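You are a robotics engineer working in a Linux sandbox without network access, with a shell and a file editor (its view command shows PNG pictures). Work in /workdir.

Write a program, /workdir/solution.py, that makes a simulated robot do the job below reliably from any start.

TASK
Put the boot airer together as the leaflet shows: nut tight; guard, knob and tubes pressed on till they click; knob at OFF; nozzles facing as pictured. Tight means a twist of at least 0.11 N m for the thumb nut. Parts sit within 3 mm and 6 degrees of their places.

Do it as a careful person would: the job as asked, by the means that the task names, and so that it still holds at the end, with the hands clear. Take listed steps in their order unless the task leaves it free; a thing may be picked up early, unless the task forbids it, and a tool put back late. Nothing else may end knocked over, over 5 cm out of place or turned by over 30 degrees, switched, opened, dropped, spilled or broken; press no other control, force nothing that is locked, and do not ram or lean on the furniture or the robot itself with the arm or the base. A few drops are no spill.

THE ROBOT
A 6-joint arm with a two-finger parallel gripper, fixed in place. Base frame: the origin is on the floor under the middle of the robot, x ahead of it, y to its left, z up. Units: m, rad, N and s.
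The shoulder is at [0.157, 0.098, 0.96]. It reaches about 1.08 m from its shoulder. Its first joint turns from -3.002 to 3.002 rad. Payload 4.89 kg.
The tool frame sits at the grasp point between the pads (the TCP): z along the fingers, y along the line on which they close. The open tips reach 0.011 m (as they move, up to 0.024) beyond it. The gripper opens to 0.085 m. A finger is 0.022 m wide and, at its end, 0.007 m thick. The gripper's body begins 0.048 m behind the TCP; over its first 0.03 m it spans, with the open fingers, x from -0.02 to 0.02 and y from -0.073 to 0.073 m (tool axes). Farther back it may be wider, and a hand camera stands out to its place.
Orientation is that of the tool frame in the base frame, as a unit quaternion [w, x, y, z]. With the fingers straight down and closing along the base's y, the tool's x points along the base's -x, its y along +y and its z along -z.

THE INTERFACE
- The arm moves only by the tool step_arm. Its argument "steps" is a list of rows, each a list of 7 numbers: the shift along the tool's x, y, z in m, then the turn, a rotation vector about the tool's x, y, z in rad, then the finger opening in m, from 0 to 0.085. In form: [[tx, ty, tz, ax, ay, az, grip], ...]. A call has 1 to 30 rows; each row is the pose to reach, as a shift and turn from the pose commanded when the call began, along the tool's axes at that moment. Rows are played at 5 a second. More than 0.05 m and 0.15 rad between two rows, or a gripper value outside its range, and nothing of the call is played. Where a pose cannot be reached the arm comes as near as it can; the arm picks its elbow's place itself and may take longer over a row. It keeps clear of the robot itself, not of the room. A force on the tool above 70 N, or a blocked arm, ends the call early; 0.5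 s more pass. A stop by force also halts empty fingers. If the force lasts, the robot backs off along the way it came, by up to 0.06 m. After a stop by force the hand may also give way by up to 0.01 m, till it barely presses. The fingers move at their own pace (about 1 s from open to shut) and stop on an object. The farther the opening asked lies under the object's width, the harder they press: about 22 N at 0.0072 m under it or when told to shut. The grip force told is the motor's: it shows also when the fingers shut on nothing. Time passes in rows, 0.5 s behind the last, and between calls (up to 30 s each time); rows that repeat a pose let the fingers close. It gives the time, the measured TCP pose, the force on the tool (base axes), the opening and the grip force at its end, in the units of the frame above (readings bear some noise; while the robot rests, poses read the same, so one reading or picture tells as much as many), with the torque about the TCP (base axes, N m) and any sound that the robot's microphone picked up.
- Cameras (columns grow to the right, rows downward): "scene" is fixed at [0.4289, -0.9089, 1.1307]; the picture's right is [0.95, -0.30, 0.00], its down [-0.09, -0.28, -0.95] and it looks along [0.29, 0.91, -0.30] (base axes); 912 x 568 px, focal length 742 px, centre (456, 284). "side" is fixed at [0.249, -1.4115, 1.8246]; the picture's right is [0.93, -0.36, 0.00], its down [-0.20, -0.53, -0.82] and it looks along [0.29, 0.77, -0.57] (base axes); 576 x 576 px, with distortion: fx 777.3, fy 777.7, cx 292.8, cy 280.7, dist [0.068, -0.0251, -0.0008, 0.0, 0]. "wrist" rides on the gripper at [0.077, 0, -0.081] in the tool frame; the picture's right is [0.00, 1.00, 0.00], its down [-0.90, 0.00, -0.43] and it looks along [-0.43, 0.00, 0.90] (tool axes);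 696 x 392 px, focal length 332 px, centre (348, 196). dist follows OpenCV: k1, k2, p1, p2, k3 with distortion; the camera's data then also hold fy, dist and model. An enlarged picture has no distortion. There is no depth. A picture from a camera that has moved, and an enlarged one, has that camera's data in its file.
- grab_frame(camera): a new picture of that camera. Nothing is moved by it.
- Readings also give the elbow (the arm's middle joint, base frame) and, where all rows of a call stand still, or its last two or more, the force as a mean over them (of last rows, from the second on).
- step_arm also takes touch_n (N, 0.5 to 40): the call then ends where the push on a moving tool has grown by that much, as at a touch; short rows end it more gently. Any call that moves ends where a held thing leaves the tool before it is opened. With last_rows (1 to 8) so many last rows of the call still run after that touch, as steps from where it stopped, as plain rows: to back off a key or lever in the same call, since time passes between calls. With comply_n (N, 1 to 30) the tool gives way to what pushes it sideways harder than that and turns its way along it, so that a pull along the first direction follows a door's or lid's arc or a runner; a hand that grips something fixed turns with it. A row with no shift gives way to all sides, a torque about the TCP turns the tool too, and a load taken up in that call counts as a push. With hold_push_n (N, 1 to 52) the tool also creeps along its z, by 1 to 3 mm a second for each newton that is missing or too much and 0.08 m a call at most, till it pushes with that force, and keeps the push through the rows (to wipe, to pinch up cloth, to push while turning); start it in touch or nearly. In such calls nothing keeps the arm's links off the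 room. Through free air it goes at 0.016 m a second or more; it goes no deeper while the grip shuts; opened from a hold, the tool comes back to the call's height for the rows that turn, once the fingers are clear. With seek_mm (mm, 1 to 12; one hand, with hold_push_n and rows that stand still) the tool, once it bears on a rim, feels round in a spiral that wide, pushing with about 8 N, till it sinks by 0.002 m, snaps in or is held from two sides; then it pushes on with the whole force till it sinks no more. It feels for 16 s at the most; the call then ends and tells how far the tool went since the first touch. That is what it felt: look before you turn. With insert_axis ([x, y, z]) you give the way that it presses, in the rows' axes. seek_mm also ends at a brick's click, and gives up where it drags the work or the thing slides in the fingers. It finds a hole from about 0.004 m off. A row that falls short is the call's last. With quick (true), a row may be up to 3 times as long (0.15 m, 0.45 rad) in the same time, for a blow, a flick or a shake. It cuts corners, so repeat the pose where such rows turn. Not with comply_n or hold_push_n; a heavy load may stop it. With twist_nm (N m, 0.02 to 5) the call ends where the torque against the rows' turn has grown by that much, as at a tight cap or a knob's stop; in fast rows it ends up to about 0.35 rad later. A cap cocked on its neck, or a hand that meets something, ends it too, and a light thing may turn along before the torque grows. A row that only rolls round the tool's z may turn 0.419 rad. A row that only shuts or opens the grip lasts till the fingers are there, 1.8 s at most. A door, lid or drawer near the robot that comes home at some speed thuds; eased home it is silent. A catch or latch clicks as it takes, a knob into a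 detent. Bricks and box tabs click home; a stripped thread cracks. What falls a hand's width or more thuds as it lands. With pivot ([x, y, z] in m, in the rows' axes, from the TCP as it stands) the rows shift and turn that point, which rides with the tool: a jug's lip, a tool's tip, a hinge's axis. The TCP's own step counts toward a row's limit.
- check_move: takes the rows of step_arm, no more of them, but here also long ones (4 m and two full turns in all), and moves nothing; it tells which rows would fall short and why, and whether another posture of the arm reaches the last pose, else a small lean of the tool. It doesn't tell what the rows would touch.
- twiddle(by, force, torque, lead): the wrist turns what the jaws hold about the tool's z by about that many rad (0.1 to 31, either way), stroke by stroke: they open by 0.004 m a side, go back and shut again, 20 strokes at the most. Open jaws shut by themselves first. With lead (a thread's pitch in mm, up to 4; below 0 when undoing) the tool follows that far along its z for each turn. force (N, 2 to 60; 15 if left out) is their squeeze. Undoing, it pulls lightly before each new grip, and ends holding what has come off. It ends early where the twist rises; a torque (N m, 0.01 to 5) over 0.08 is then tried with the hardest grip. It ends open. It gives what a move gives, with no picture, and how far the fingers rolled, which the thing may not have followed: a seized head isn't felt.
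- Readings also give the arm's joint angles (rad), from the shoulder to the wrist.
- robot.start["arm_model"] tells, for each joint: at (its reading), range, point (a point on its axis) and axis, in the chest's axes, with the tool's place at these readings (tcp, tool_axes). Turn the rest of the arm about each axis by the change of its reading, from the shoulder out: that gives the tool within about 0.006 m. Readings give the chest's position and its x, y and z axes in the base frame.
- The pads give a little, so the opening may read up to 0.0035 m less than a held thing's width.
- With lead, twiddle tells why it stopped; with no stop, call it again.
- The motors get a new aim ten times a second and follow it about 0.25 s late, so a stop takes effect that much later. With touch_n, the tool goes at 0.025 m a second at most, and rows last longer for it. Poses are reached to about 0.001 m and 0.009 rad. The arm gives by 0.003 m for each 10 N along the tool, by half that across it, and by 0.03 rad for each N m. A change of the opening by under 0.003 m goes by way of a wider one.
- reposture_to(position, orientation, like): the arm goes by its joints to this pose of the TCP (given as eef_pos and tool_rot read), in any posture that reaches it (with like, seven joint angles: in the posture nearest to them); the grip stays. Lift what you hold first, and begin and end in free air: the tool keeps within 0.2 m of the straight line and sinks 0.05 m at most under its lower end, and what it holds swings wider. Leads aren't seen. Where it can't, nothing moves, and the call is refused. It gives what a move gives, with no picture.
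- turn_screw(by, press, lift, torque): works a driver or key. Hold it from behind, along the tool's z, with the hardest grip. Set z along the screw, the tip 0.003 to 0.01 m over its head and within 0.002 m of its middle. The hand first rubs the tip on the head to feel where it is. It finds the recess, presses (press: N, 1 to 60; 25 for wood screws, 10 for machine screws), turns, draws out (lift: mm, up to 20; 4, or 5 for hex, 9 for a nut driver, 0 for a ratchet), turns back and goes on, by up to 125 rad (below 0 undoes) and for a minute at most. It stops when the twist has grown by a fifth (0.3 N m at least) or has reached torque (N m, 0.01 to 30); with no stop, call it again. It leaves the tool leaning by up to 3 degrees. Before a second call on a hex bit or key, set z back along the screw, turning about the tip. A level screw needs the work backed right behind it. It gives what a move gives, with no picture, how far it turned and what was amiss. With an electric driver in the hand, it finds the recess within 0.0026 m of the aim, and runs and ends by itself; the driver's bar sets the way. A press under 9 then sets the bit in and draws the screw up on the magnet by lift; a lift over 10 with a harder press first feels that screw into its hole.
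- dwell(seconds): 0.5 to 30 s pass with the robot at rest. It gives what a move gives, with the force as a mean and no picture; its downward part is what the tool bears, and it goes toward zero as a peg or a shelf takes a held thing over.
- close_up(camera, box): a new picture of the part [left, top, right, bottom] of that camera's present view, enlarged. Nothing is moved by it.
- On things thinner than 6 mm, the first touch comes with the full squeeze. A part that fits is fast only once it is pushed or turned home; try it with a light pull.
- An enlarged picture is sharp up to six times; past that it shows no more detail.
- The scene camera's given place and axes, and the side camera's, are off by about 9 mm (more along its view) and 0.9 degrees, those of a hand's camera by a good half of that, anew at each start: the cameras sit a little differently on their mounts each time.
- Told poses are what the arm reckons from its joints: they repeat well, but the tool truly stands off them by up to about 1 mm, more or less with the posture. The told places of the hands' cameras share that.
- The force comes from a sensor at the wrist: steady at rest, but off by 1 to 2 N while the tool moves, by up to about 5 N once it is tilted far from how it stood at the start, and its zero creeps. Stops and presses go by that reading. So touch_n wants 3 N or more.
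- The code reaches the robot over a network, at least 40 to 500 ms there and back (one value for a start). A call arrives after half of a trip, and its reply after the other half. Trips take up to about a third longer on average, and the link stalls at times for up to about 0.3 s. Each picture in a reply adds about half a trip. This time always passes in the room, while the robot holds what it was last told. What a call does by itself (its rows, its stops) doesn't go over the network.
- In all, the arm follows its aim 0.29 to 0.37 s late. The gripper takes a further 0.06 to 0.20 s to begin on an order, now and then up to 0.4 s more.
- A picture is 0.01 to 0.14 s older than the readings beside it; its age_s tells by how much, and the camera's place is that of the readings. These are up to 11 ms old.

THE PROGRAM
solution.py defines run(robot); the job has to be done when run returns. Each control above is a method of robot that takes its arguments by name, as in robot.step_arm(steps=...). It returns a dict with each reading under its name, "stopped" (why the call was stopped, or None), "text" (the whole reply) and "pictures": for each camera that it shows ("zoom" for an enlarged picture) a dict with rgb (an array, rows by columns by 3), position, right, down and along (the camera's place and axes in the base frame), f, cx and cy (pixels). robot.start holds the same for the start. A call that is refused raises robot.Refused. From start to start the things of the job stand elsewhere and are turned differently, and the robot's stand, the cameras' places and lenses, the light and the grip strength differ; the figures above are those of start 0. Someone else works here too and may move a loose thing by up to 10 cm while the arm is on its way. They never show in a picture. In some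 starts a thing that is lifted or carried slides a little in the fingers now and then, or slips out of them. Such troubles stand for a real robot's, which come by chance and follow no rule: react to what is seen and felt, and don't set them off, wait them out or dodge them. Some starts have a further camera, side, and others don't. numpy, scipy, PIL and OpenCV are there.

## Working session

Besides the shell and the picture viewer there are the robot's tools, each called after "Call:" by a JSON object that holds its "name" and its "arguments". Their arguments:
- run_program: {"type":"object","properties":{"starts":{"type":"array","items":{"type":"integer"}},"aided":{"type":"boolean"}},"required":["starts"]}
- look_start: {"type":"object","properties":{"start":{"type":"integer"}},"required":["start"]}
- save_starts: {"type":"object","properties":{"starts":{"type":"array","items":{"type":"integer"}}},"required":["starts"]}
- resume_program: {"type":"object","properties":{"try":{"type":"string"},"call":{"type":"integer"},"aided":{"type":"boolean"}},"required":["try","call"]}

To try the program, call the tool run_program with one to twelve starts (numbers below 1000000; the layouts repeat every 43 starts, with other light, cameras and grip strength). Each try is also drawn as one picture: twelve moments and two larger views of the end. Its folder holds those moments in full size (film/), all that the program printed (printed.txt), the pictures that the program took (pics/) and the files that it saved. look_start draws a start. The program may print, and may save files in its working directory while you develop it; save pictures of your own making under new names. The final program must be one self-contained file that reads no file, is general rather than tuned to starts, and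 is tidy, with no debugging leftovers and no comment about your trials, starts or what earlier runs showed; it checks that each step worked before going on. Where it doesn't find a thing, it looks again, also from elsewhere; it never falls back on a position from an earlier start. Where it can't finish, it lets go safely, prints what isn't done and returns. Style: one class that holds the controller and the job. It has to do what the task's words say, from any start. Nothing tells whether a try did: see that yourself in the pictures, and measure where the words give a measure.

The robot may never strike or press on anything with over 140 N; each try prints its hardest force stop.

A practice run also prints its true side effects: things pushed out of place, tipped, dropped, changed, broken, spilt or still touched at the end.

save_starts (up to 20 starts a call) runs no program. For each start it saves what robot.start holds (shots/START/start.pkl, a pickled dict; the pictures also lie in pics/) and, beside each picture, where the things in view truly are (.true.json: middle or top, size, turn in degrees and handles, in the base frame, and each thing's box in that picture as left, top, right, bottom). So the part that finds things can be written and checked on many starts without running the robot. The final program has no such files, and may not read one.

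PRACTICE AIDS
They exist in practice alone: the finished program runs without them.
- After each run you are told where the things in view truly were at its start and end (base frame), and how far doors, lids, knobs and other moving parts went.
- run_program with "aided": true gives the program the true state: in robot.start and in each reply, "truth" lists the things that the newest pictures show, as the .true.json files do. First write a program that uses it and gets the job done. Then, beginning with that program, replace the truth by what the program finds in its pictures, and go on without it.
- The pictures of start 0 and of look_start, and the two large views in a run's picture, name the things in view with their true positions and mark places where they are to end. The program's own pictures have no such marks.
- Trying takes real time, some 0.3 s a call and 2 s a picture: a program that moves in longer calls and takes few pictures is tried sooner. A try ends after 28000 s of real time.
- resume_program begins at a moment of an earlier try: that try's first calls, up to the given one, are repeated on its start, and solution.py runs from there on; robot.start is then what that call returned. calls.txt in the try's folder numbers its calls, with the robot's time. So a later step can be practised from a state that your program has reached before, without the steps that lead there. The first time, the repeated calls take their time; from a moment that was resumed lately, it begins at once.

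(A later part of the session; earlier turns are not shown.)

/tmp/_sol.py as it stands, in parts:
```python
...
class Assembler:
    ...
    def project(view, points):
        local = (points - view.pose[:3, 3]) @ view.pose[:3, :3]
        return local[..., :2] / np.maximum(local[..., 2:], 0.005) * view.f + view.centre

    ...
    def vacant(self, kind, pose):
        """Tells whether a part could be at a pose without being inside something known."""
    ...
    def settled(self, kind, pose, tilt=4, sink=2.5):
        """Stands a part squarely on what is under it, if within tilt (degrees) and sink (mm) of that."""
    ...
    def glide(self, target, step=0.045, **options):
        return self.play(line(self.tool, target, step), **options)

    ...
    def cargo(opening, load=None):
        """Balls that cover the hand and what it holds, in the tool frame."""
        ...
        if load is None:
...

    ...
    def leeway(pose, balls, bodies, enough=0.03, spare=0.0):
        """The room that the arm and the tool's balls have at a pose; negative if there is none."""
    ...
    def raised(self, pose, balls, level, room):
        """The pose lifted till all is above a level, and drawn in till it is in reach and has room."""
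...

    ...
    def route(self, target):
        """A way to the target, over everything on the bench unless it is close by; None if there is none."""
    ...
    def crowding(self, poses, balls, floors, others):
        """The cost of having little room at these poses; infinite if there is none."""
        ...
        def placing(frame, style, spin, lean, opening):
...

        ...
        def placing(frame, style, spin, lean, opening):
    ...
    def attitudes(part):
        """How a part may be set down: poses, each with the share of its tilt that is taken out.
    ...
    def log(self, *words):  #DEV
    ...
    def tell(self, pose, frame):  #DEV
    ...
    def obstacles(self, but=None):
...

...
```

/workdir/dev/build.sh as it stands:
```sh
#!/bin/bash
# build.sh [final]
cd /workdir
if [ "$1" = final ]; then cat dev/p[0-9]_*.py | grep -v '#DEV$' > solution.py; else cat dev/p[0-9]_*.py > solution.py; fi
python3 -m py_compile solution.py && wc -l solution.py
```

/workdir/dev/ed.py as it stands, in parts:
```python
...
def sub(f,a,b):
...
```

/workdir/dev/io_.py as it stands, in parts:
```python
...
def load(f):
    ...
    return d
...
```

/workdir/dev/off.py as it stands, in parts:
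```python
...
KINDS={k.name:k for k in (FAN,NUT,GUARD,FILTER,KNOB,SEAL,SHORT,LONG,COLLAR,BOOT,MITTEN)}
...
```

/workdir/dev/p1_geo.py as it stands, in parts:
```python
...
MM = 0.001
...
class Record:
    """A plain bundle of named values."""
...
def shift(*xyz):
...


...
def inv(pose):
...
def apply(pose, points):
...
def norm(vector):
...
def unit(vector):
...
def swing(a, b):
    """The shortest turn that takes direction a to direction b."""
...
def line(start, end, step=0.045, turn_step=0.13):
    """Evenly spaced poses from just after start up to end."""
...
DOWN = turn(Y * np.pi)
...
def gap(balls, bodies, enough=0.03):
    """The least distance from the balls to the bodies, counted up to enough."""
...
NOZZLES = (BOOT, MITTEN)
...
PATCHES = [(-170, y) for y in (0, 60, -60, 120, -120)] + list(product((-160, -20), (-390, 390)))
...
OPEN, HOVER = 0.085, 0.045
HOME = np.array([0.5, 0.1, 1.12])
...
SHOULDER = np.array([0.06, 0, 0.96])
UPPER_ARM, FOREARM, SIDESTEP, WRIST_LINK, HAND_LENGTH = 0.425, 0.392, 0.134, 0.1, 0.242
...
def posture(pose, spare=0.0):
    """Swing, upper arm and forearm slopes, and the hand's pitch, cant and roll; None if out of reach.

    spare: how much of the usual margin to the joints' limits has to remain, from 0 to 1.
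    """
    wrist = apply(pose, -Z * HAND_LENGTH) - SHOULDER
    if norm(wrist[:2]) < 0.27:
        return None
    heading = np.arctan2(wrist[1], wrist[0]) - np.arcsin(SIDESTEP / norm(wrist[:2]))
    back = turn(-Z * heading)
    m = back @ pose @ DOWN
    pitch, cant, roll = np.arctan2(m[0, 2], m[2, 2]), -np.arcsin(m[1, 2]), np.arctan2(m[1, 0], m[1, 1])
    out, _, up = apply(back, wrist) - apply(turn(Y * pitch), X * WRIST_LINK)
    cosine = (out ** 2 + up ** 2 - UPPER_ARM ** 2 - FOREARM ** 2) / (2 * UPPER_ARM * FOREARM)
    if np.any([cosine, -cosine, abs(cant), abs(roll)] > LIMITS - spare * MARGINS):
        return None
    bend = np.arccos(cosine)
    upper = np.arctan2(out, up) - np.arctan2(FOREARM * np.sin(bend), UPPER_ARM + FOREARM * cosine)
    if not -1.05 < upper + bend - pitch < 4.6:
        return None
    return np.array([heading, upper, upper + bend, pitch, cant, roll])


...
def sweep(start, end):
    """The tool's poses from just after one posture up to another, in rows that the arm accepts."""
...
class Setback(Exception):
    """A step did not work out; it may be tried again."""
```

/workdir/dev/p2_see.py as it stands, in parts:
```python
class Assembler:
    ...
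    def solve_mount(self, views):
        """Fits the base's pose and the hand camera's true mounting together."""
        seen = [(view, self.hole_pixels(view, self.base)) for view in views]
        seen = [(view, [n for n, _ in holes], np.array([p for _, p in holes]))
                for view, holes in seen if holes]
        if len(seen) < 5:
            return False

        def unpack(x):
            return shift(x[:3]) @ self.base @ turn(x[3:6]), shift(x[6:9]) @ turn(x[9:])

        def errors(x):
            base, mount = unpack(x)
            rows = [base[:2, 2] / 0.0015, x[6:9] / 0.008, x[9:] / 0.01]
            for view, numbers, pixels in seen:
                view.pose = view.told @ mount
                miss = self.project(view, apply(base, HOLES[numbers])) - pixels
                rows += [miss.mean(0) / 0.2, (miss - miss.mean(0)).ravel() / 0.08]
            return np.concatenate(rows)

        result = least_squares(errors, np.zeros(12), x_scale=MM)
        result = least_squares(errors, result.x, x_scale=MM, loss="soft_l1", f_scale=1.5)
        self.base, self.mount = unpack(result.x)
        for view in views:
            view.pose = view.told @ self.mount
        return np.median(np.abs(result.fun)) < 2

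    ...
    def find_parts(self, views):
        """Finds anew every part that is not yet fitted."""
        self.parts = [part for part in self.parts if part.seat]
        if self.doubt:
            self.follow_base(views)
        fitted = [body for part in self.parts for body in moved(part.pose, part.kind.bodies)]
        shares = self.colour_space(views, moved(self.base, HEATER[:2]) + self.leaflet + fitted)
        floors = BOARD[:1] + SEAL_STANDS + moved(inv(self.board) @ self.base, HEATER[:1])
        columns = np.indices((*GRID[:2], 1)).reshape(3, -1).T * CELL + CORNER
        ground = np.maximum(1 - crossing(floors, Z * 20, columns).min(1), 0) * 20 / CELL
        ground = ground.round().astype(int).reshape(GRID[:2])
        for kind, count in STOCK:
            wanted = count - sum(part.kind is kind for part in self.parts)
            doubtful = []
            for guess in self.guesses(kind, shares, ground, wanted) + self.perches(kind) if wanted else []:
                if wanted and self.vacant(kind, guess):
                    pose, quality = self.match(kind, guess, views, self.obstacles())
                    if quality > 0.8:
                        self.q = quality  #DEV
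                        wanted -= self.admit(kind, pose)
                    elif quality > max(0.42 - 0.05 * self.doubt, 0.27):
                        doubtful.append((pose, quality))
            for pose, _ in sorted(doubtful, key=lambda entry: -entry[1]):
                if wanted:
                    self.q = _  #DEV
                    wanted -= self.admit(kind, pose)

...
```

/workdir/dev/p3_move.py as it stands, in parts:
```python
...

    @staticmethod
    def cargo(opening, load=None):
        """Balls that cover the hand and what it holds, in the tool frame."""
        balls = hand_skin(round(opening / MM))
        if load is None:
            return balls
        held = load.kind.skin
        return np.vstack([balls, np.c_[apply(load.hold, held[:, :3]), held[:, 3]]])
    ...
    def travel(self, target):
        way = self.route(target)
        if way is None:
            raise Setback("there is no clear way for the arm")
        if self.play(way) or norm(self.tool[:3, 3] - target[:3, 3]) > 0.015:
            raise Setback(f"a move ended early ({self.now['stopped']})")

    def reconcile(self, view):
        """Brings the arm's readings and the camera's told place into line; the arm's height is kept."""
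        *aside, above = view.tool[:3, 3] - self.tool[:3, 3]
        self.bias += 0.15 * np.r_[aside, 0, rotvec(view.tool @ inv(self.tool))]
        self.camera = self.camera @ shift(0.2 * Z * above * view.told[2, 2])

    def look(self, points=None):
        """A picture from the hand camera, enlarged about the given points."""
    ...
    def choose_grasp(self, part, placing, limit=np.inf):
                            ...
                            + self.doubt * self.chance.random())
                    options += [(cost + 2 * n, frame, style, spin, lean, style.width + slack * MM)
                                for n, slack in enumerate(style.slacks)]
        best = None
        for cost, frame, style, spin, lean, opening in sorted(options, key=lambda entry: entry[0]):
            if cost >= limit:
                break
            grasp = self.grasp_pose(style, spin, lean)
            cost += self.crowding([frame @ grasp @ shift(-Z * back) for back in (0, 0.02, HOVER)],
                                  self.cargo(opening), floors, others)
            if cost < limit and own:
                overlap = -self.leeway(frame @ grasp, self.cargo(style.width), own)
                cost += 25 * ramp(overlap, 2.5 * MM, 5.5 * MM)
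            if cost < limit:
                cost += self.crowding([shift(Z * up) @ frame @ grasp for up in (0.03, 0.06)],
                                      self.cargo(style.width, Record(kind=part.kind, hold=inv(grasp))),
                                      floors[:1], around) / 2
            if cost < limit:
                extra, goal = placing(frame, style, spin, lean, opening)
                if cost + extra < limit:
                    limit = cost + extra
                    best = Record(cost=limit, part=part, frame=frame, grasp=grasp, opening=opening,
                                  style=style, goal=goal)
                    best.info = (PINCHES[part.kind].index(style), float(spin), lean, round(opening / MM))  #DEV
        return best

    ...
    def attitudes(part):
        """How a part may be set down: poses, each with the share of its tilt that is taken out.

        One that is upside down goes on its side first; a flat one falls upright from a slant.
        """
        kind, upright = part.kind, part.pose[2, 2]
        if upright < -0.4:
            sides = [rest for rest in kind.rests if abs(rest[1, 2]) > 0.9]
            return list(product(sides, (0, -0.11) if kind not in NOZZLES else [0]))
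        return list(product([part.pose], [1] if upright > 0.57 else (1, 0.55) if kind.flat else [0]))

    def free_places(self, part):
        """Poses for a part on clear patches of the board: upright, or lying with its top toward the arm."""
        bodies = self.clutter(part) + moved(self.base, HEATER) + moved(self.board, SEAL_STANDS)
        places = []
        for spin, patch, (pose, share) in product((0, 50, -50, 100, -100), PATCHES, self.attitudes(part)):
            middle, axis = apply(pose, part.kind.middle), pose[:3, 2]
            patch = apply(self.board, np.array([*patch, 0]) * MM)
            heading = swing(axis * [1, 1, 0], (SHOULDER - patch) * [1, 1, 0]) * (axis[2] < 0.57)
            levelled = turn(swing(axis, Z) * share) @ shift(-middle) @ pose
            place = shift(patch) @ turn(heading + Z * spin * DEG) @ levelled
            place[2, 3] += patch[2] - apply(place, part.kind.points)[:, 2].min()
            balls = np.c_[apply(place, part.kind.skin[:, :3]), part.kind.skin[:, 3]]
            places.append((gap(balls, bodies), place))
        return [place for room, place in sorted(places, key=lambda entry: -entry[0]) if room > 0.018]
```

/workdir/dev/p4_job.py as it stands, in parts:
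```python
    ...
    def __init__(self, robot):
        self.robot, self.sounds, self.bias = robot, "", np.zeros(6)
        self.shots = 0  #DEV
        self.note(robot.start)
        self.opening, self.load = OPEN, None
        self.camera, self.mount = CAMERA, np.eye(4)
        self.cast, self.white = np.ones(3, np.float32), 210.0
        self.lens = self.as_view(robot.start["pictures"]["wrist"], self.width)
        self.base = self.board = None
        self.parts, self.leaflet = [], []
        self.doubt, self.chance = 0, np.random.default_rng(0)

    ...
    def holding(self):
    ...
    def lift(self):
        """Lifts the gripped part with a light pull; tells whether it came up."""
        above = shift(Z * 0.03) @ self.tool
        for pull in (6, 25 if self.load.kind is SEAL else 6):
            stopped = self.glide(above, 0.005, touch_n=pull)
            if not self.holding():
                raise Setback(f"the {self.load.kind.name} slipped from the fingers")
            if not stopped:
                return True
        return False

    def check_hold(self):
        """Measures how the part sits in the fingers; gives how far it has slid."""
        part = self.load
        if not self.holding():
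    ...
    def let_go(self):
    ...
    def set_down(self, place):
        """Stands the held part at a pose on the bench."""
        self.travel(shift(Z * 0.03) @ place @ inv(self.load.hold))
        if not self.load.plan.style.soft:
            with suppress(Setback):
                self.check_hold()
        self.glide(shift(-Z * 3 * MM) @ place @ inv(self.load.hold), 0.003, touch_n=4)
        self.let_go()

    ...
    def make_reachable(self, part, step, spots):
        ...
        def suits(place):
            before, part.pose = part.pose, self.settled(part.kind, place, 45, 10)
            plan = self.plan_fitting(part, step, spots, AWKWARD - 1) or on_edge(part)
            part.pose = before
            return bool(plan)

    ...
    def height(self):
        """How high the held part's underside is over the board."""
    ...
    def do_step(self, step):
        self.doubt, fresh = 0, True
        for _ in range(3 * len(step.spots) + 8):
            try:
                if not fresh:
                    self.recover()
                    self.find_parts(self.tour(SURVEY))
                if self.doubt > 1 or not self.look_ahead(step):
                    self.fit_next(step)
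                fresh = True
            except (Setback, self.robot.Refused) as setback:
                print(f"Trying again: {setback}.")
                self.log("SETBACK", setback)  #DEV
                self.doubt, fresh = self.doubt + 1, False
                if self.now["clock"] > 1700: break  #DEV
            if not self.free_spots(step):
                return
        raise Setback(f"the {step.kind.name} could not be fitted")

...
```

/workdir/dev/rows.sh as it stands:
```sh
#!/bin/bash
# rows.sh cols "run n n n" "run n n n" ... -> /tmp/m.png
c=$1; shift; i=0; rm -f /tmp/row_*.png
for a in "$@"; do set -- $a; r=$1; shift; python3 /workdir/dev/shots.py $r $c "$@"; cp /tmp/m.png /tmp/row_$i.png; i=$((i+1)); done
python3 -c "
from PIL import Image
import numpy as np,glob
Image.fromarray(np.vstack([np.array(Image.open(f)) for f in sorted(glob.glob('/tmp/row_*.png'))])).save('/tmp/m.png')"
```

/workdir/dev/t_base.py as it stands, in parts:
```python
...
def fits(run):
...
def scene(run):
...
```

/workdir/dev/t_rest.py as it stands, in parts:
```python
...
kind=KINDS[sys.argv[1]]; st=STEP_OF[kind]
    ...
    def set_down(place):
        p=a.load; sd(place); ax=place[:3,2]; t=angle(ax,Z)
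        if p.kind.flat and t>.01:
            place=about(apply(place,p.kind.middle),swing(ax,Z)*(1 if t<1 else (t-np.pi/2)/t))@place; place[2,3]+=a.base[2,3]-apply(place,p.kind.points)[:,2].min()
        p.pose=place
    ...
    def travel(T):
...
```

```bash
cd /workdir; cat > dev/lg.sh <<'E'
#!/bin/bash
# lg.sh run_dir [kinds regex of found lines to keep]
grep -v -E " twiddled? " $1/log.txt | awk -v k="${2:-NONE}" '!/ found / || $0 ~ k' | sed 's/the force on the tool changed by as much as was asked; the commanded pose now lies on the row.s line, as far along as the tool got/touch/; s/; the commanded pose is now the measured one//' | awk '{k=$0; sub(/^[0-9]+ #[0-9]+ /,"",k); if (k ~ /^plan/) {if (k==p) next; p=k} print}' | cut -c1-170
E
for s in 93 91 72; do echo == $s; bash dev/lg.sh runs/029_start$s | sed -E 's/inspect ([0-9.]+) \[[^]]*\]/inspect \1/'; done
```

```text
== 93
51 #16 base [728.4 190.8 749.2 | 0.0 -0.0 0.2] mount [-1.5 0.7 -7.9 | 0.7 0.3 0.3] True
51 #16 plan fan guard 5.3 (0, 0.0, 40, 74) aside
84 #17   inspect 0.76 [-161.7 -37.5 -1.4 | -0.2 0.4 0.0]
86 #18   inspect 0.88 [-161.8 -37.4 -1.2 | -0.2 0.4 0.0]
92 #18   grip [-0.4 -0.2 -0.3 | 0.1 -0.0 -0.2] 0.0596 20.0 [-0.2, -1.6, -2.6]
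100 #19   hold 0.52 [-0.4 0.1 0.8 | -0.0 7.0 -0.0] 0.0596
104 #19     stopped in row 12: touch None [-0.1, 2.0, 6.3]
107 #19 HOOK 1 fan guard True
107 #21   inspect 0.43 [-143.3 -12.6 30.8 | 24.3 -87.9 24.2]
107 #21 SETBACK the fan guard is not where it was
107 #21 plan drip collar 17.3 (0, 45.0, -40, 72) aside
107 #21 SETBACK there is no clear way for the arm
107 #21 plan drip collar 20.8 (0, 0.0, 60, 72) aside
107 #21 SETBACK there is no clear way for the arm
107 #21 plan air filter 18.9 (1, 330.0, -50, 66) aside
107 #21 SETBACK there is no clear way for the arm
107 #21 plan fan wheel 29.3 (1, 180.0, 50, 54) aside
107 #21 SETBACK there is no clear way for the arm
107 #21 plan timer knob 23.6 (0, 236.25, 140, 48) aside
107 #21 SETBACK there is no clear way for the arm
107 #21 base 0.0 [0.0 0.0 0.0 | 0.0 0.0 0.0]
== 91
58 #16 base [627.0 -14.2 749.1 | -0.0 -0.0 0.0] mount [2.0 -7.6 14.4 | -0.3 -0.0 -0.6] True
58 #16 plan fan guard 4.0 (0, 345.0, -30, 74) aside
94 #17   inspect 0.81 [-143.3 57.8 -1.8 | -0.2 -0.2 0.0]
96 #18   inspect 0.74 [-144.2 58.8 -0.6 | -0.1 -0.2 0.0]
104 #18   grip [0.1 0.0 -0.6 | -0.2 -0.4 -0.3] 0.06 23.0 [-0.6, -0.3, -1.1]
114 #19   hold 0.84 [-0.7 0.1 0.4 | 0.0 0.9 -0.0] 0.06
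118 #19     stopped in row 12: touch None [-0.1, 2.1, -1.0]
122 #19 HOOK 1 fan guard True
129 #21   inspect 0.88 [-153.4 78.8 30.1 | 95.5 36.1 -82.6]
129 #21 plan drip collar 15.4 (0, 15.0, -40, 72) aside
144 #22   inspect 0.84 [-80.5 -424.2 0.3 | -0.0 -0.0 -0.0]
146 #23   inspect 0.8 [-79.8 -423.7 -0.1 | -0.0 -0.2 0.0]
153 #23   grip [0.0 -0.5 -0.6 | 0.1 0.1 -0.4] 0.0587 22.5 [-1.3, -0.5, -2.5]
164 #24   hold 0.88 [-0.5 0.3 0.7 | -0.2 -0.4 0.1] 0.0587
168 #24     stopped in row 12: touch None [-0.3, 0.8, -1.1]
172 #24 HOOK 1 drip collar True
180 #26   inspect 0.2 [-156.2 397.3 30.6 | 95.0 58.8 -109.7]
180 #26 SETBACK the drip collar is not where it was
180 #26 plan drip collar 15.3 (0, 0.0, -40, 72) aside
188 #27   inspect 0.8 [-248.3 422.3 1.0 | 0.0 -0.0 -0.0]
190 #28   inspect 0.79 [-248.2 422.2 0.9 | 0.0 -0.1 -0.0]
197 #28   grip [-0.3 0.7 -0.5 | 0.2 0.2 -0.2] 0.0573 22.3 [-0.4, -0.6, -2.1]
208 #29   hold 0.9 [-1.6 0.2 0.7 | -0.1 -0.9 0.1] 0.0573
212 #29     stopped in row 12: touch None [-0.1, 1.7, -0.5]
215 #29 HOOK 1 drip collar True
221 #31   inspect 0.06 [-20.7 399.5 28.7 | 76.1 68.5 -71.9]
221 #31 SETBACK the drip collar is not where it was
221 #31 plan air filter 2.2 (1, 0.0, 20, 66) aside
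256 #32   inspect 0.81 [-208.1 -65.1 -0.1 | 0.8 -0.1 0.0]
258 #33   inspect 0.88 [-208.2 -65.0 0.0 | 0.8 0.2 0.0]
265 #33   grip [0.2 0.2 -0.3 | -0.2 0.3 0.0] 0.052 22.0 [0.3, -0.8, 0.1]
275 #34   hold 0.77 [1.0 -0.1 0.6 | -0.7 0.6 -0.2] 0.052
279 #34     stopped in row 12: touch None [-1.1, 1.7, -1.1]
282 #34 HOOK 1 air filter True
290 #36   inspect 0.8 [-198.0 -64.6 26.2 | 29.3 -86.7 28.9]
290 #36 plan fan wheel 22.1 (1, 315.0, 40, 61) aside
307 #37   inspect 0.92 [2.2 324.7 -1.8 | 0.6 -0.1 39.3]
310 #38   inspect 0.95 [2.6 324.3 -0.7 | 0.3 -0.4 39.3]
317 #38   grip [0.6 0.5 -0.6 | -0.1 0.1 0.1] 0.0475 22.3 [0.7, -0.2, 1.1]
325 #39   hold 0.93 [-0.0 -0.8 1.9 | -1.1 -0.1 -0.8] 0.0475
329 #39     stopped in row 12: touch None [0.4, -1.8, 0.3]
332 #39     None thud [0.3, -2.7, -1.6]
332 #39 HOOK 1 fan wheel True
337 #41   inspect 0.15 [-173.9 -126.8 22.5 | -71.6 -40.8 -19.8]
337 #41 SETBACK the fan wheel is not where it was
337 #41 plan timer knob 17.4 (0, 303.75, -50, 48) aside
362 #42   inspect 0.91 [-249.6 -176.6 -0.6 | -0.1 0.2 96.3]
365 #43   inspect 0.81 [-250.2 -176.9 -0.3 | 0.1 0.4 97.6]
372 #43   grip [-0.4 0.5 0.2 | 0.3 0.0 0.2] 0.0333 22.5 [-0.1, 0.2, -2.1]
382 #44   hold 0.93 [-13.4 -7.7 14.8 | -106.1 -0.2 -89.7] 0.0333
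385 #44     stopped in row 9: touch None [-1.4, -4.5, 3.6]
389 #44 HOOK 1 timer knob True
389 #46   inspect 0.75 [-121.4 193.9 15.9 | -12.6 -116.5 -124.5]
389 #46 base 0.0 [0.0 -0.0 0.0 | 0.0 0.0 0.0]
== 72
51 #16 base [774.8 34.7 749.9 | -0.0 -0.1 0.0] mount [-2.8 1.6 -0.8 | 0.0 0.2 -0.7] True
51 #16 plan fan guard 5.3 (0, 0.0, 40, 74) aside
85 #17   inspect 0.79 [-188.5 -69.5 -1.2 | -0.2 0.2 0.0]
87 #18   inspect 0.41 [-188.5 -69.5 -1.3 | -0.2 0.2 0.0]
87 #18 SETBACK the fan guard is not where it was
87 #18 plan drip collar 4.1 (0, 90.0, 30, 72) aside
94 #19   inspect 0.96 [85.8 -350.2 -0.0 | -0.5 -0.5 -0.0]
96 #20   inspect 0.98 [85.9 -350.4 -0.1 | -0.2 -0.2 -0.0]
103 #20   grip [-0.1 -0.4 -0.8 | -0.3 -0.1 -0.1] 0.0584 39.9 [0.0, -0.6, -0.8]
113 #21   hold 0.89 [0.7 -0.2 0.6 | -0.2 1.2 -0.1] 0.0584
116 #21     stopped in row 12: touch None [1.9, 0.5, 0.5]
119 #21 HOOK 1 drip collar True
124 #23   inspect 0.13 [-160.7 61.3 29.3 | 79.3 -62.7 -57.2]
124 #23 SETBACK the drip collar is not where it was
124 #23 plan drip collar 2.2 (0, 0.0, 20, 72) aside
129 #24   inspect 0.93 [-235.1 397.3 0.4 | -0.8 -0.1 0.0]
131 #25   inspect 0.95 [-235.1 397.1 -0.0 | 0.1 -1.6 0.0]
137 #25   grip [0.5 -0.5 -0.5 | -0.1 0.1 -0.1] 0.0588 39.3 [-0.3, -0.7, -0.3]
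145 #26   hold 0.78 [-0.8 -0.0 -1.1 | 0.2 0.4 0.1] 0.0576
149 #26     stopped in row 13: touch None [0.9, 0.1, -0.2]
152 #26 HOOK 1 drip collar True
157 #28   inspect 0.89 [-231.0 407.6 28.1 | 32.0 -80.1 35.8]
157 #28 plan air filter 20.7 (1, 15.0, -50, 66) aside
177 #29   inspect 0.68 [-163.8 -167.1 -0.6 | 0.0 0.1 -0.0]
179 #30   inspect 0.56 [-164.2 -167.0 -0.4 | 0.0 0.1 -0.0]
179 #30 SETBACK the air filter is not where it was
179 #30 plan fan wheel 21.8 (1, 225.0, 40, 61) aside
194 #31   inspect 0.9 [-252.0 69.7 -1.8 | 0.8 0.1 28.7]
196 #32   inspect 0.92 [-251.9 69.3 -1.1 | -0.2 0.1 28.8]
202 #32   grip [-0.8 -0.6 0.6 | -0.1 0.2 0.0] 0.0476 39.9 [0.0, -1.3, 0.3]
212 #33   hold 0.79 [0.1 0.8 1.1 | 1.2 -0.9 0.4] 0.0476
215 #33     stopped in row 12: touch None [2.1, 0.0, 0.3]
218 #33 HOOK 1 fan wheel True
222 #35   inspect 0.12 [-141.8 -279.4 23.4 | -105.1 -42.2 94.7]
222 #35 SETBACK the fan wheel is not where it was
222 #35 plan timer knob 25.8 (0, 191.25, -120, 48) aside
230 #36   inspect 0.79 [-274.3 -91.4 9.7 | 102.7 116.8 27.4]
230 #36 plan timer knob 22.8 (0, 281.25, -130, 48) aside
234 #37   inspect 0.86 [-274.3 -92.5 11.2 | -151.4 63.7 -40.2]
234 #37 plan timer knob 22.2 (0, 146.25, -130, 48) aside
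236 #38   inspect 0.89 [-274.3 -92.5 11.2 | -156.3 54.4 -41.3]
243 #38   grip [-0.2 0.0 0.4 | -0.1 -0.2 -0.0] 0.0335 39.9 [-0.9, -1.5, 0.3]
250 #39   hold 0.49 [-0.8 1.8 0.3 | 6.7 4.7 -6.0] 0.0335
254 #39     stopped in row 12: touch None [0.1, -0.5, 0.0]
257 #39 HOOK 1 timer knob True
262 #41   inspect 0.59 [-160.5 404.2 17.3 | 82.7 -58.4 52.9]
300 #51 base 0.5 [0.3 -0.1 0.0 | 0.0 0.0 -0.1]
300 #51 plan fan guard 7.2 (0, 0.0, -50, 74) aside
342 #52   inspect 0.35 [-187.8 -75.2 7.3 | -0.2 3.4 -0.0]
342 #52 SETBACK the fan guard is not where it was
342 #52 plan drip collar 18.4 (0, 180.0, -90, 72) aside
352 #53   inspect 0.08 [-149.6 68.2 28.7 | -7.8 -91.9 33.0]
352 #53 SETBACK the drip collar is not where it was
352 #53 HOOK 2 drip collar False
361 #55   inspect 0.93 [-231.4 407.6 28.2 | 31.9 -80.2 35.6]
361 #55 plan air filter 15.4 (1, 15.0, -40, 66) aside
391 #56   inspect 0.76 [-164.3 -167.2 -0.0 | -0.0 0.3 -0.0]
393 #57   inspect 0.7 [-163.2 -167.2 -0.8 | 0.0 -0.0 -0.0]
400 #57   grip [0.1 -0.0 -0.6 | 0.0 -0.2 -0.2] 0.052 39.1 [1.1, 0.0, -0.3]
411 #58   hold 0.6 [-0.4 -0.1 0.6 | -0.2 0.4 0.2] 0.0516
414 #58     stopped in row 12: touch None [1.4, -0.2, 0.7]
418 #58 HOOK 2 air filter True
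425 #60   inspect 0.04 [-157.3 -161.1 28.5 | 119.5 59.1 -99.0]
425 #60 SETBACK the air filter is not where it was
425 #60 plan fan wheel 24.6 (1, 225.0, 100, 61) aside
429 #61   inspect 0.15 [-142.7 -279.5 20.0 | -78.3 -18.9 119.4]
429 #61 SETBACK the fan wheel is not where it was
429 #61 plan timer knob 22.6 (0, 11.25, 120, 48) aside
435 #62   inspect 0.79 [-159.7 402.3 12.2 | 60.0 -43.4 55.4]
435 #62 HOOK 2 timer knob True
441 #64   inspect 0.63 [-160.5 404.1 17.4 | 85.5 -52.6 47.1]
478 #74 base 0.49 [0.2 -0.2 0.0 | 0.0 0.0 -0.0]
```

```bash
cd /workdir; export OMP_NUM_THREADS=1; mv dev/hook.py dev/hook_flip.py; bash dev/lg.sh runs/029_start70 | grep -E "HOOK|SETBACK|plan" | cut -c1-70 | paste - - | column -t -s$'\t'; python3 - <<'E'
import pickle,glob
for f in sorted(glob.glob('/workdir/runs/029_*/truth*.pkl')):
    n,T=pickle.load(open(f,'rb')); print(f[14:],n,[(t['name'].split()[-1],round(t.get('tilt',-1))) for t in T if t['name'].split()[-1] in('wheel','guard','knob','filter','collar')])
E
bash dev/rows.sh 4 "029_start72 18 30 23 28" "029_start72 35 41 52 60" "029_start91 21 26 31 41" "029_start91 36 44 46 46"
```

```text
029_start70/truth1.pkl 56 [('wheel', 180), ('filter', 90), ('collar', 86), ('collar', 0), ('guard', 90), ('knob', 90)]
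029_start70/truth2.pkl 90 [('wheel', 180), ('filter', 180), ('collar', 180), ('collar', 0), ('guard', 180), ('knob', 180)]
029_start72/truth1.pkl 51 [('wheel', 180), ('filter', 0), ('collar', 86), ('collar', 0), ('guard', 0), ('knob', 84)]
029_start72/truth2.pkl 74 [('wheel', 180), ('filter', 180), ('collar', 86), ('collar', 0), ('guard', 0), ('knob', 84)]bash: column: command not found
```

View /tmp/m.png

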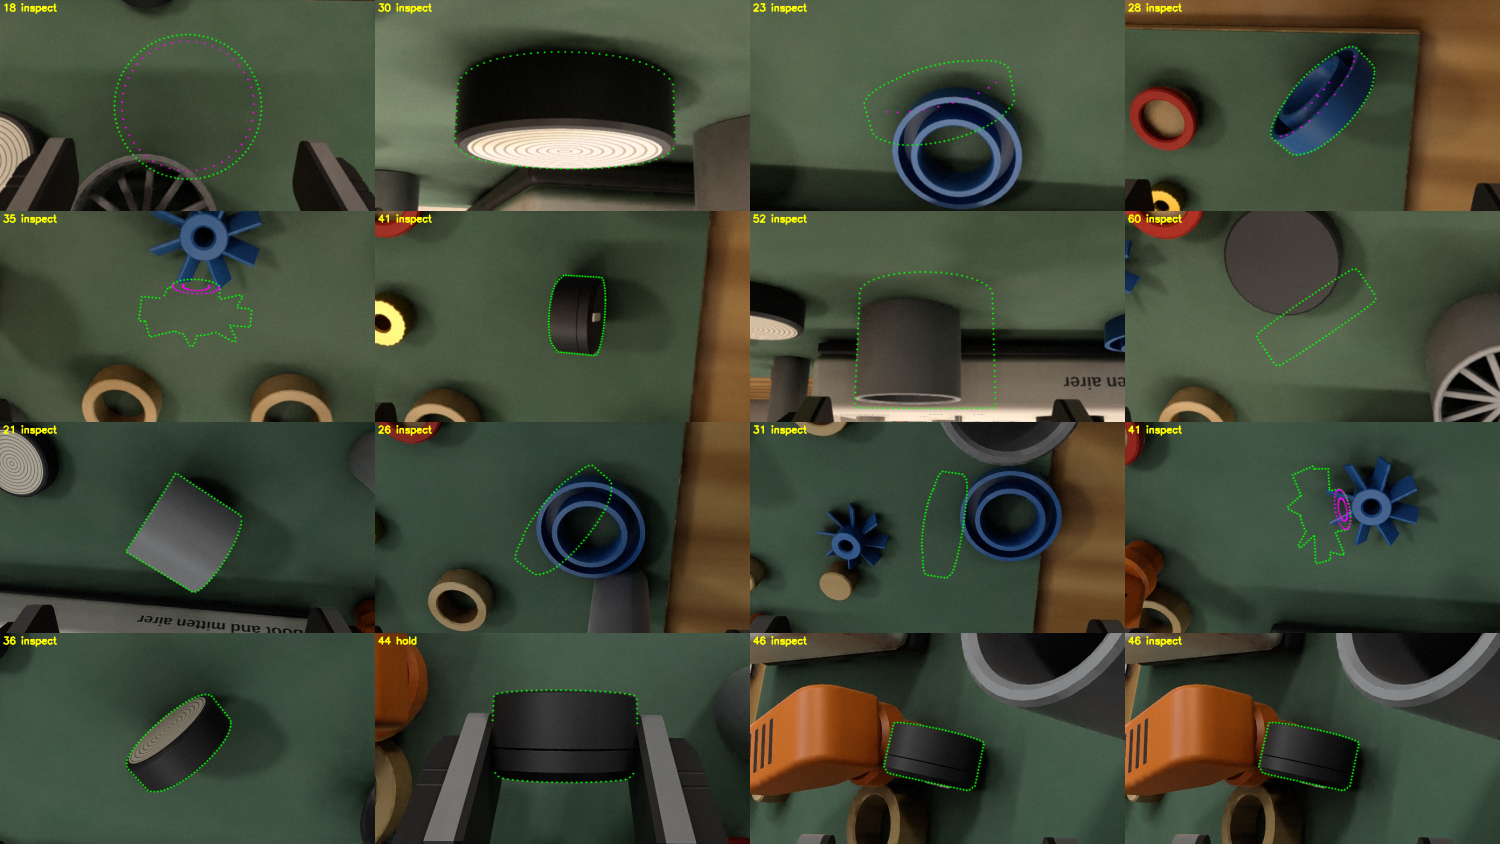

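```bash
cd /workdir; export OMP_NUM_THREADS=1; bash dev/lg.sh runs/029_start70 | grep -A1 -E "HOOK|SETBACK" | grep -v '^--' | sed -E 's/inspect ([0-9.]+) \[[^]]*\]/inspect \1/' | cut -c1-90; bash dev/rows.sh 4 "029_start70 -61 -66 -72 -80" "029_start70 -82 -87 -88 -89"
```

```text
106 #19 HOOK 1 fan guard True
111 #21   inspect 0.67 [-232.0 22.5 31.0 | -53.5 -88.2 -84.4]
145 #24 HOOK 1 drip collar True
148 #26   inspect 0.79 [-12.7 394.7 27.9 | -51.0 -68.6 37.6]
184 #29 HOOK 1 drip collar True
193 #31   inspect 0.26 [-130.2 279.3 24.9 | -3.4 -86.7 -3.9]
193 #31 SETBACK the drip collar is not where it was
193 #31 plan air filter 2.3 (1, 30.0, -20, 66) aside
246 #34 HOOK 1 air filter True
254 #36   inspect 0.92 [-206.6 -79.3 26.1 | 95.6 73.3 -119.0]
302 #39 HOOK 1 fan wheel True
310 #41   inspect 0.16 [-155.7 -390.6 16.9 | 121.1 -0.3 -119.7]
310 #41 SETBACK the fan wheel is not where it was
310 #41 plan timer knob 21.0 (0, 56.25, 70, 48) aside
339 #44 HOOK 1 timer knob True
342 #46   inspect 0.76 [-162.1 123.0 16.8 | 56.2 -72.5 -25.4]
420 #59 HOOK 2 fan guard True
422 #61   inspect 0.19 [-219.0 38.5 60.1 | -24.1 -131.9 4.4]
422 #61 SETBACK the fan guard is not where it was
422 #61 plan drip collar 18.4 (0, 180.0, -90, 72) aside
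456 #64 HOOK 2 drip collar True
460 #66   inspect 0.37 [-21.6 388.3 16.7 | 139.9 -69.1 89.2]
460 #66 SETBACK the drip collar is not where it was
460 #66 plan drip collar 26.1 (0, 15.0, 140, 72) aside
466 #67 SETBACK the drip collar is not where it was
466 #67 plan air filter 23.0 (1, 0.0, 130, 66) aside
495 #70 HOOK 2 air filter True
496 #72   inspect 0.47 [-217.3 -84.2 22.4 | -10.1 -157.2 -1.6]
505 #73 SETBACK the fan wheel is not where it was
505 #73 plan timer knob 22.5 (0, 236.25, -100, 48) aside
560 #78 HOOK 2 timer knob True
566 #80   inspect 0.26 [-175.4 119.0 33.7 | -158.3 -72.9 4.9]
566 #80 SETBACK the timer knob is not where it was
597 #90 base 0.52 [0.2 0.0 0.0 | 0.0 0.0 -0.1]
```

View /tmp/m.png

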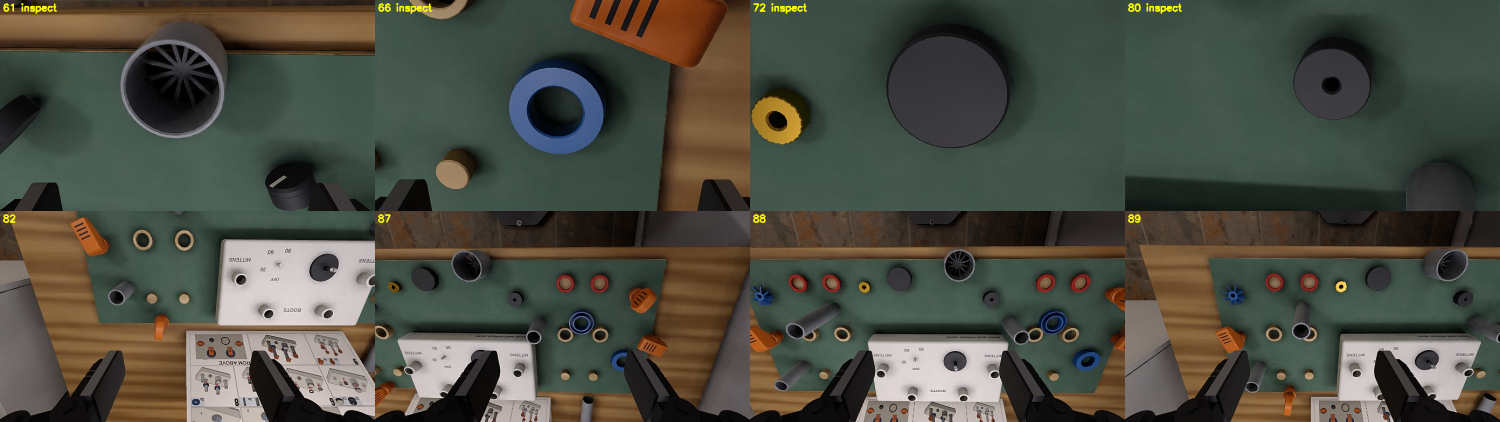

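```bash
cd /workdir; export OMP_NUM_THREADS=1
cat > /tmp/t.py <<'E'
__name__='x'
exec(open('/workdir/dev/t_base.py').read())
for run in ('029_start93','029_start91'):
    a,ends,views,parts=scene(run); r=fits(run)[-1]
    a.parts=[Record(kind=KINDS[n],pose=p,seat=s) for n,p,s in r['parts']]; a.tool=r['tool']; a.width=r['width']; a.opening=OPEN
    print(posture(a.tool),posture(a.tool,-1),posture(a.tool,1), a.tell(a.tool,a.base))
    T=shift(HOME)@DOWN; balls=a.cargo(OPEN); B=a.obstacles()
    print('leeway',a.leeway(a.tool,balls,B), gap(np.c_[apply(a.tool, balls[:, :3]), balls[:, 3]], B))
    for level in (.145,.175,.235,.325):
        up,ov=(a.raised(e,balls,level,.015) for e in (a.tool,T))
        print('     ',level,[None if e is None else posture(e).round(2) for e in (up,ov)])
        if up is not None and ov is not None: print('      ',[[round(a.leeway(p,balls,B),3) for p in L][:12] for L in (line(a.tool,up,.015),sweep(posture(up),posture(ov)))])
    print([posture(shift(Z*z)@a.tool,-9).round(2) for z in (0,.05,.1)])
E
python3 /tmp/t.py; sed -n 1,30p dev/fake.py
```

```text
None None None [-217.3 -53.5 62.5 | -17.7 122.7 9.7]
leeway -1.0 0.0214292972970046
      0.145 [None, array([-0.08, -0.14,  1.62, -0.  ,  0.  ,  0.08])]
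      0.175 [None, array([-0.08, -0.14,  1.62, -0.  ,  0.  ,  0.08])]
      0.235 [None, array([-0.08, -0.14,  1.62, -0.  ,  0.  ,  0.08])]
      0.325 [None, array([-0.08, -0.14,  1.62, -0.  ,  0.  ,  0.08])]
# kinematic stand-in for the robot: checks row limits, gives stored pictures
class Fake:
    class Refused(Exception): pass
    def __init__(s,i):
        s.start=pickle.load(open(f'/workdir/shots/{i}/start.pkl','rb')); q=s.start['tool_rot']
        s.T=shift(s.start['eef_pos']); s.T[:3,:3]=Rotation.from_quat([*q[1:],q[0]]).as_matrix(); s.t=0; s.w=.085
    def rep(s):
        q=Rotation.from_matrix(s.T[:3,:3]).as_quat()
        return {'stopped':None,'clock':round(s.t,1),'eef_pos':s.T[:3,3].round(4),'tool_rot':np.round([q[3],*q[:3]],3),'gripper_width':s.w,'joint angles':posture(s.T)}
    def step_arm(s,steps,**k):
        assert len(steps)<=30; T0=s.T; P=np.eye(4)
        for r in steps:
            N=shift(r[:3])@turn(r[3:6]); assert norm(N[:3,3]-P[:3,3])<=.05 and norm(rotvec(inv(P)@N))<=.15,(r,); P=N; s.t+=.2
        s.T=T0@P; s.t+=.8; s.w=r[6]; return s.rep()
    def close_up(s,camera,box):
        p=dict(s.start['pictures']['wrist']); C=s.T@CAMERA; p.update(position=C[:3,3],right=C[:3,0],down=C[:3,1],along=C[:3,2]); return {'pictures':{'zoom':p}}Traceback (most recent call last):
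  File "/tmp/t.py", line 13, in <module>
    print([posture(shift(Z*z)@a.tool,-9).round(2) for z in (0,.05,.1)])
           ^^^^^^^^^^^^^^^^^^^^^^^^^^^^^^^^^^^
AttributeError: 'NoneType' object has no attribute 'round'
```

```bash
cd /workdir; export OMP_NUM_THREADS=1; sed -i '$d' /tmp/t.py; cat >> /tmp/t.py <<'E'
    print(norm((apply(a.tool,-Z*HAND_LENGTH)-SHOULDER)[:2]))
E
python3 /tmp/t.py; python3 - <<'E'
import pickle
s=pickle.load(open('/workdir/shots/0/start.pkl','rb')); print(s['arm_model'])
E
tail -3 runs/029_start91/calls.txt | cut -c1-300
```

```text
None None None [-217.3 -53.5 62.5 | -17.7 122.7 9.7]
leeway -1.0 0.0214292972970046
      0.145 [None, array([-0.08, -0.14,  1.62, -0.  ,  0.  ,  0.08])]
      0.175 [None, array([-0.08, -0.14,  1.62, -0.  ,  0.  ,  0.08])]
      0.235 [None, array([-0.08, -0.14,  1.62, -0.  ,  0.  ,  0.08])]
      0.325 [None, array([-0.08, -0.14,  1.62, -0.  ,  0.  ,  0.08])]
0.26999942764665846
[ 0.6764  0.6734  3.0865 -0.4259 -0.9497  1.042 ] [ 0.6764  0.6734  3.0865 -0.4259 -0.9497  1.042 ] [ 0.6764  0.6734  3.0865 -0.4259 -0.9497  1.042 ] [-187.5 238.2 65.1 | -100.6 108.4 -80.0]
leeway -1.0 0.0034431037696144315
      0.145 [None, array([-0.08, -0.14,  1.62, -0.  ,  0.  ,  0.08])]
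      0.175 [None, array([-0.08, -0.14,  1.62, -0.  ,  0.  ,  0.08])]
      0.235 [None, array([-0.08, -0.14,  1.62, -0.  ,  0.  ,  0.08])]
      0.325 [None, array([-0.08, -0.14,  1.62, -0.  ,  0.  ,  0.08])]
0.4007679798228502
{'at': [-0.78051, -0.0733, 0.0, 1.79926, 1.72596, 1.57219, -0.78138], 'range': [[-2.96706, 2.96706], [-1.65806, 1.95477], [0.0, 0.0], [0.03491, 2.86234], [-1.15192, 4.76475], [-2.96706, 2.96706], [-3.05433, 3.05433]], 'point': [[0.06, 0.0, 0.0], [0.1571, 0.0981, 0.0], [0.1571, 0.0981, 0.0], [0.0428, 0.0269, 0.4239], [0.318, -0.2456, 0.3633], [0.4074, -0.1554, 0.3633], [0.4783, -0.2259, 0.2633]], 'axis': [[0.0, 0.0, 1.0], [0.7036, 0.7106, 0.0], [0.0, 0.0, 0.0], [0.7036, 0.7106, 0.0], [-0.7036, -0.7106, 0.0], [-0.7106, 0.7036, -0.0001], [-0.001, -0.0011, -1.0]], 'slides': [False, False, False, False, False, False, False], 'tcp': [0.4782, -0.226, 0.1213], 'tool_axes': [[-1.0, -0.0008, 0.001], [-0.0008, 1.0, -0.0011], [-0.001, -0.0011, -1.0]]}
133 388.9 s step_arm
134 389.3 s close_up
135 402.4 s close_up
```

```bash
cd /workdir; export OMP_NUM_THREADS=1; python3 - <<'E'
exec(open('/workdir/dev/ed.py').read())
# limits with margins
sub('g','    if norm(wrist[:2]) < 0.27:','    if norm(wrist[:2]) < 0.25 + 0.02 * spare:')
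sub('g','    if not -1.05 < upper + bend - pitch < 4.6:','    if abs(upper + bend - pitch - 1.8) > 2.9 - 0.08 * spare:')
sub('m','''            raise Setback(f"a move ended early ({self.now['stopped']})")
''','''            raise Setback(f"a move ended early ({self.now['stopped']})")
        self.haven = target

    def back_out(self):
        """Leaves a pose from which no way can be planned, for one over the end of the last planned way."""
        if self.route(shift(HOME) @ DOWN) is None:
            for pose in (self.tool, self.haven):
                self.glide(shift(Z * 0.04) @ pose, touch_n=8)
''')
sub('j','self.opening, self.load = OPEN, None','self.opening, self.load, self.haven = OPEN, None, self.tool')
sub('j','''        if not self.holding():
            self.load = None
        elif self.height() > 0.09 or self.lift():
            self.set_down(self.load.pose)
        else:
            self.let_go()
''','''        if not self.holding():
            self.load = None
        elif self.height() > 0.09 or self.lift():
            self.back_out()
            self.set_down(self.load.pose)
        else:
            self.let_go()
        self.back_out()
''')
sub('v','''        self.parts = [part for part in self.parts if part.seat]
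        if self.doubt:''','''        if len(views) < 2:
            raise Setback("the camera could not be brought over the bench")
        self.parts = [part for part in self.parts if part.seat]
        if self.doubt:''')
s=open('dev/p4_job.py').read().replace('except (Setback, self.robot.Refused) as setback:','except self.mishaps as setback:'); open('dev/p4_job.py','w').write(s)
sub('j','''        self.shots = 0  #DEV
''','''        self.mishaps = (Setback, robot.Refused, ValueError, cv2.error)
        self.shots = 0  #DEV
''')
sub('j','''                self.log("SETBACK", setback)  #DEV
''','''                self.log("SETBACK", setback)  #DEV
                if not isinstance(setback, Setback): import traceback; self.log(traceback.format_exc())  #DEV
''')
sub('j','''        self.travel(shift(Z * 0.03) @ place @ inv(self.load.hold))
        if not self.load.plan.style.soft:
            with suppress(Setback):
                self.check_hold()
        self.glide(shift(-Z * 3 * MM) @ place @ inv(self.load.hold), 0.003, touch_n=4)
''','''        down = place @ inv(self.load.hold)
        self.travel(shift(Z * 0.03) @ down)
        if not self.load.plan.style.soft:
            with suppress(Setback):
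                self.check_hold()
        if self.leeway(place @ inv(self.load.hold), self.cargo(self.width), self.obstacles()) > -5 * MM:
            down = place @ inv(self.load.hold)
        self.glide(shift(-Z * 3 * MM) @ down, 0.003, touch_n=4)
''')
sub('v','''        for view in views:
            pixels = self.project(view, apply(pose, spokes))''','''        for view in self.facing(pose, views):
            pixels = self.project(view, apply(pose, spokes))''')
sub('v','''    @staticmethod
    def in_the_way(''','''    @staticmethod
    def facing(pose, views):
        """The views that show a part's top."""
        return [view for view in views if unit(view.pose[:3, 3] - pose[:3, 3]) @ pose[:3, 2] > 0.4]

    @staticmethod
    def in_the_way(''')
# planning
sub('m','return list(product(sides, (0, -0.11) if kind not in NOZZLES else [0]))','return list(product(sides, (0.44, 0.33, 0.22, 0) if kind.flat else [0]))')
sub('m','One that is upside down goes on its side first; a flat one falls upright from a slant.','A flat one falls upright from a slant; another that is upside down goes on its side first.')
sub('m','for spin, patch, (pose, share) in product((0, 50, -50, 100, -100), PATCHES, self.attitudes(part)):','for (pose, share), spin, patch in product(self.attitudes(part), (0, 50, -50, 100, -100), PATCHES):')
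sub('m','''            heading = swing(axis * [1, 1, 0], (SHOULDER - patch) * [1, 1, 0]) * (axis[2] < 0.57)
''','''            toward = (SHOULDER - patch) * (-1 if part.kind.flat and part.pose[2, 2] < -0.4 else 1)
            heading = swing(axis * [1, 1, 0], toward * [1, 1, 0]) * (axis[2] < 0.57)
''')
sub('m','place[2, 3] += patch[2] - apply(place, part.kind.points)[:, 2].min()','place[2, 3] += patch[2] + 0.012 * (0 < share < 0.5) - apply(place, part.kind.points)[:, 2].min()')
sub('m','''        return [place for room, place in sorted(places, key=lambda entry: -entry[0]) if room > 0.018]''','''        return [place for *_, place in sorted(places, key=lambda entry: entry[:2])]''')
sub('m','''            places.append((gap(balls, bodies), place))''','''            if (room := gap(balls, bodies)) > 0.018:
                places.append((-share, -room, place))''')
sub('j','self.settled(part.kind, place, 45, 10)','self.settled(part.kind, place, 75 * part.kind.flat, 40)')
sub('m','''            cost += self.crowding([frame @ grasp @ shift(-Z * back) for back in (0, 0.02, HOVER)],
                                  self.cargo(opening), floors, others)
''','''            extra, goal = placing(frame, style, spin, lean, opening)
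            cost += extra
            if cost < limit:
                cost += self.crowding([frame @ grasp @ shift(-Z * back) for back in (0, 0.02, HOVER)],
                                      self.cargo(opening), floors, others)
''')
sub('m','''                extra, goal = placing(frame, style, spin, lean, opening)
                if cost + extra < limit:
                    limit = cost + extra
                    best = Record(cost=limit, part=part, frame=frame, grasp=grasp, opening=opening,
                                  style=style, goal=goal)
                    best.info''','''                limit = cost
                best = Record(cost=cost, part=part, frame=frame, grasp=grasp, opening=opening, style=style,
                              goal=goal)
                best.info''')
E
sed -i 's/(1 if t<1 else/(1 if t<(1.07 if p.kind is KNOB else 1.25) else/' dev/t_rest.py
bash dev/build.sh; for k in 'timer knob' 'air filter' 'drip collar' 'fan wheel'; do V=1 timeout 130 python3 dev/t_rest.py "$k" 2 $([ "$k" = 'fan wheel' ] && echo 3 || echo 2); done
```

```text
1719 solution.py
   2 r0.87 [ 224.7 -381.5   -0.8] tilt 180.0 yaw 20.5 ['24.1 (0, 191.25, 140, 48) aside', '9.8 (0, 11.25, -40, 48) ((-46, -52), 0)']
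   2 r0.77 [ 142.1 -217.7   -0.8] tilt 180.0 yaw -178.1 ['24.0 (0, 281.25, 140, 48) aside', '19.4 (0, 281.25, 70, 48) aside', '0.8 (0, 326.25, 0, 48) ((-46, -52), 0)']
timer knob 2 2/10s 3/16s
   2 r0.87 [ 224.7 -381.5   -1.8] tilt 180.0 yaw 20.5 ['23.6 (1, 180.0, 140, 66) aside', '1.9 (1, 30.0, 0, 66) ((-40, 40), 330)', 'the air filter would not go on']
   2 r0.77 [ 142.1 -217.7   -1.8] tilt 180.0 yaw -178.1 ['26.2 (1, 330.0, -140, 66) aside', '21.5 (1, 0.0, 60, 59) aside', '1.7 (1, 0.0, 0, 66) ((-40, 40), 0)', 'the air filter would not go on']
air filter 2 X/10s X/34s
   2 r0.87 [ 224.7 -381.5   -1.8] tilt 180.0 yaw 20.5 ['23.6 (0, 180.0, 140, 72) aside', '0.0 (0, 0.0, 0, 72) ((50, -62), 0)']
   2 r0.77 [ 142.1 -217.7   -1.8] tilt 180.0 yaw -178.1 ['24.3 (0, 45.0, 150, 72) aside', '0.0 (0, 0.0, 0, 72) ((50, -62), 0)']
drip collar 2 2/10s 2/30s
   3 r0.87 [ 224.7 -381.5   -0.8] tilt 180.0 yaw 65.5 ['29.7 (1, 225.0, 140, 61) aside', '0.2 (0, 60.0, 0, 34) ((-40, 40), 300)']
   3 r0.77 [ 142.1 -217.7   -0.8] tilt 180.0 yaw -133.1 ['29.6 (1, 45.0, 150, 61) aside', '24.4 (1, 45.0, 80, 61) aside', '0.0 (0, 15.0, 0, 34) ((-40, 40), 345)']
fan wheel 3 2/3s 3/8s
```

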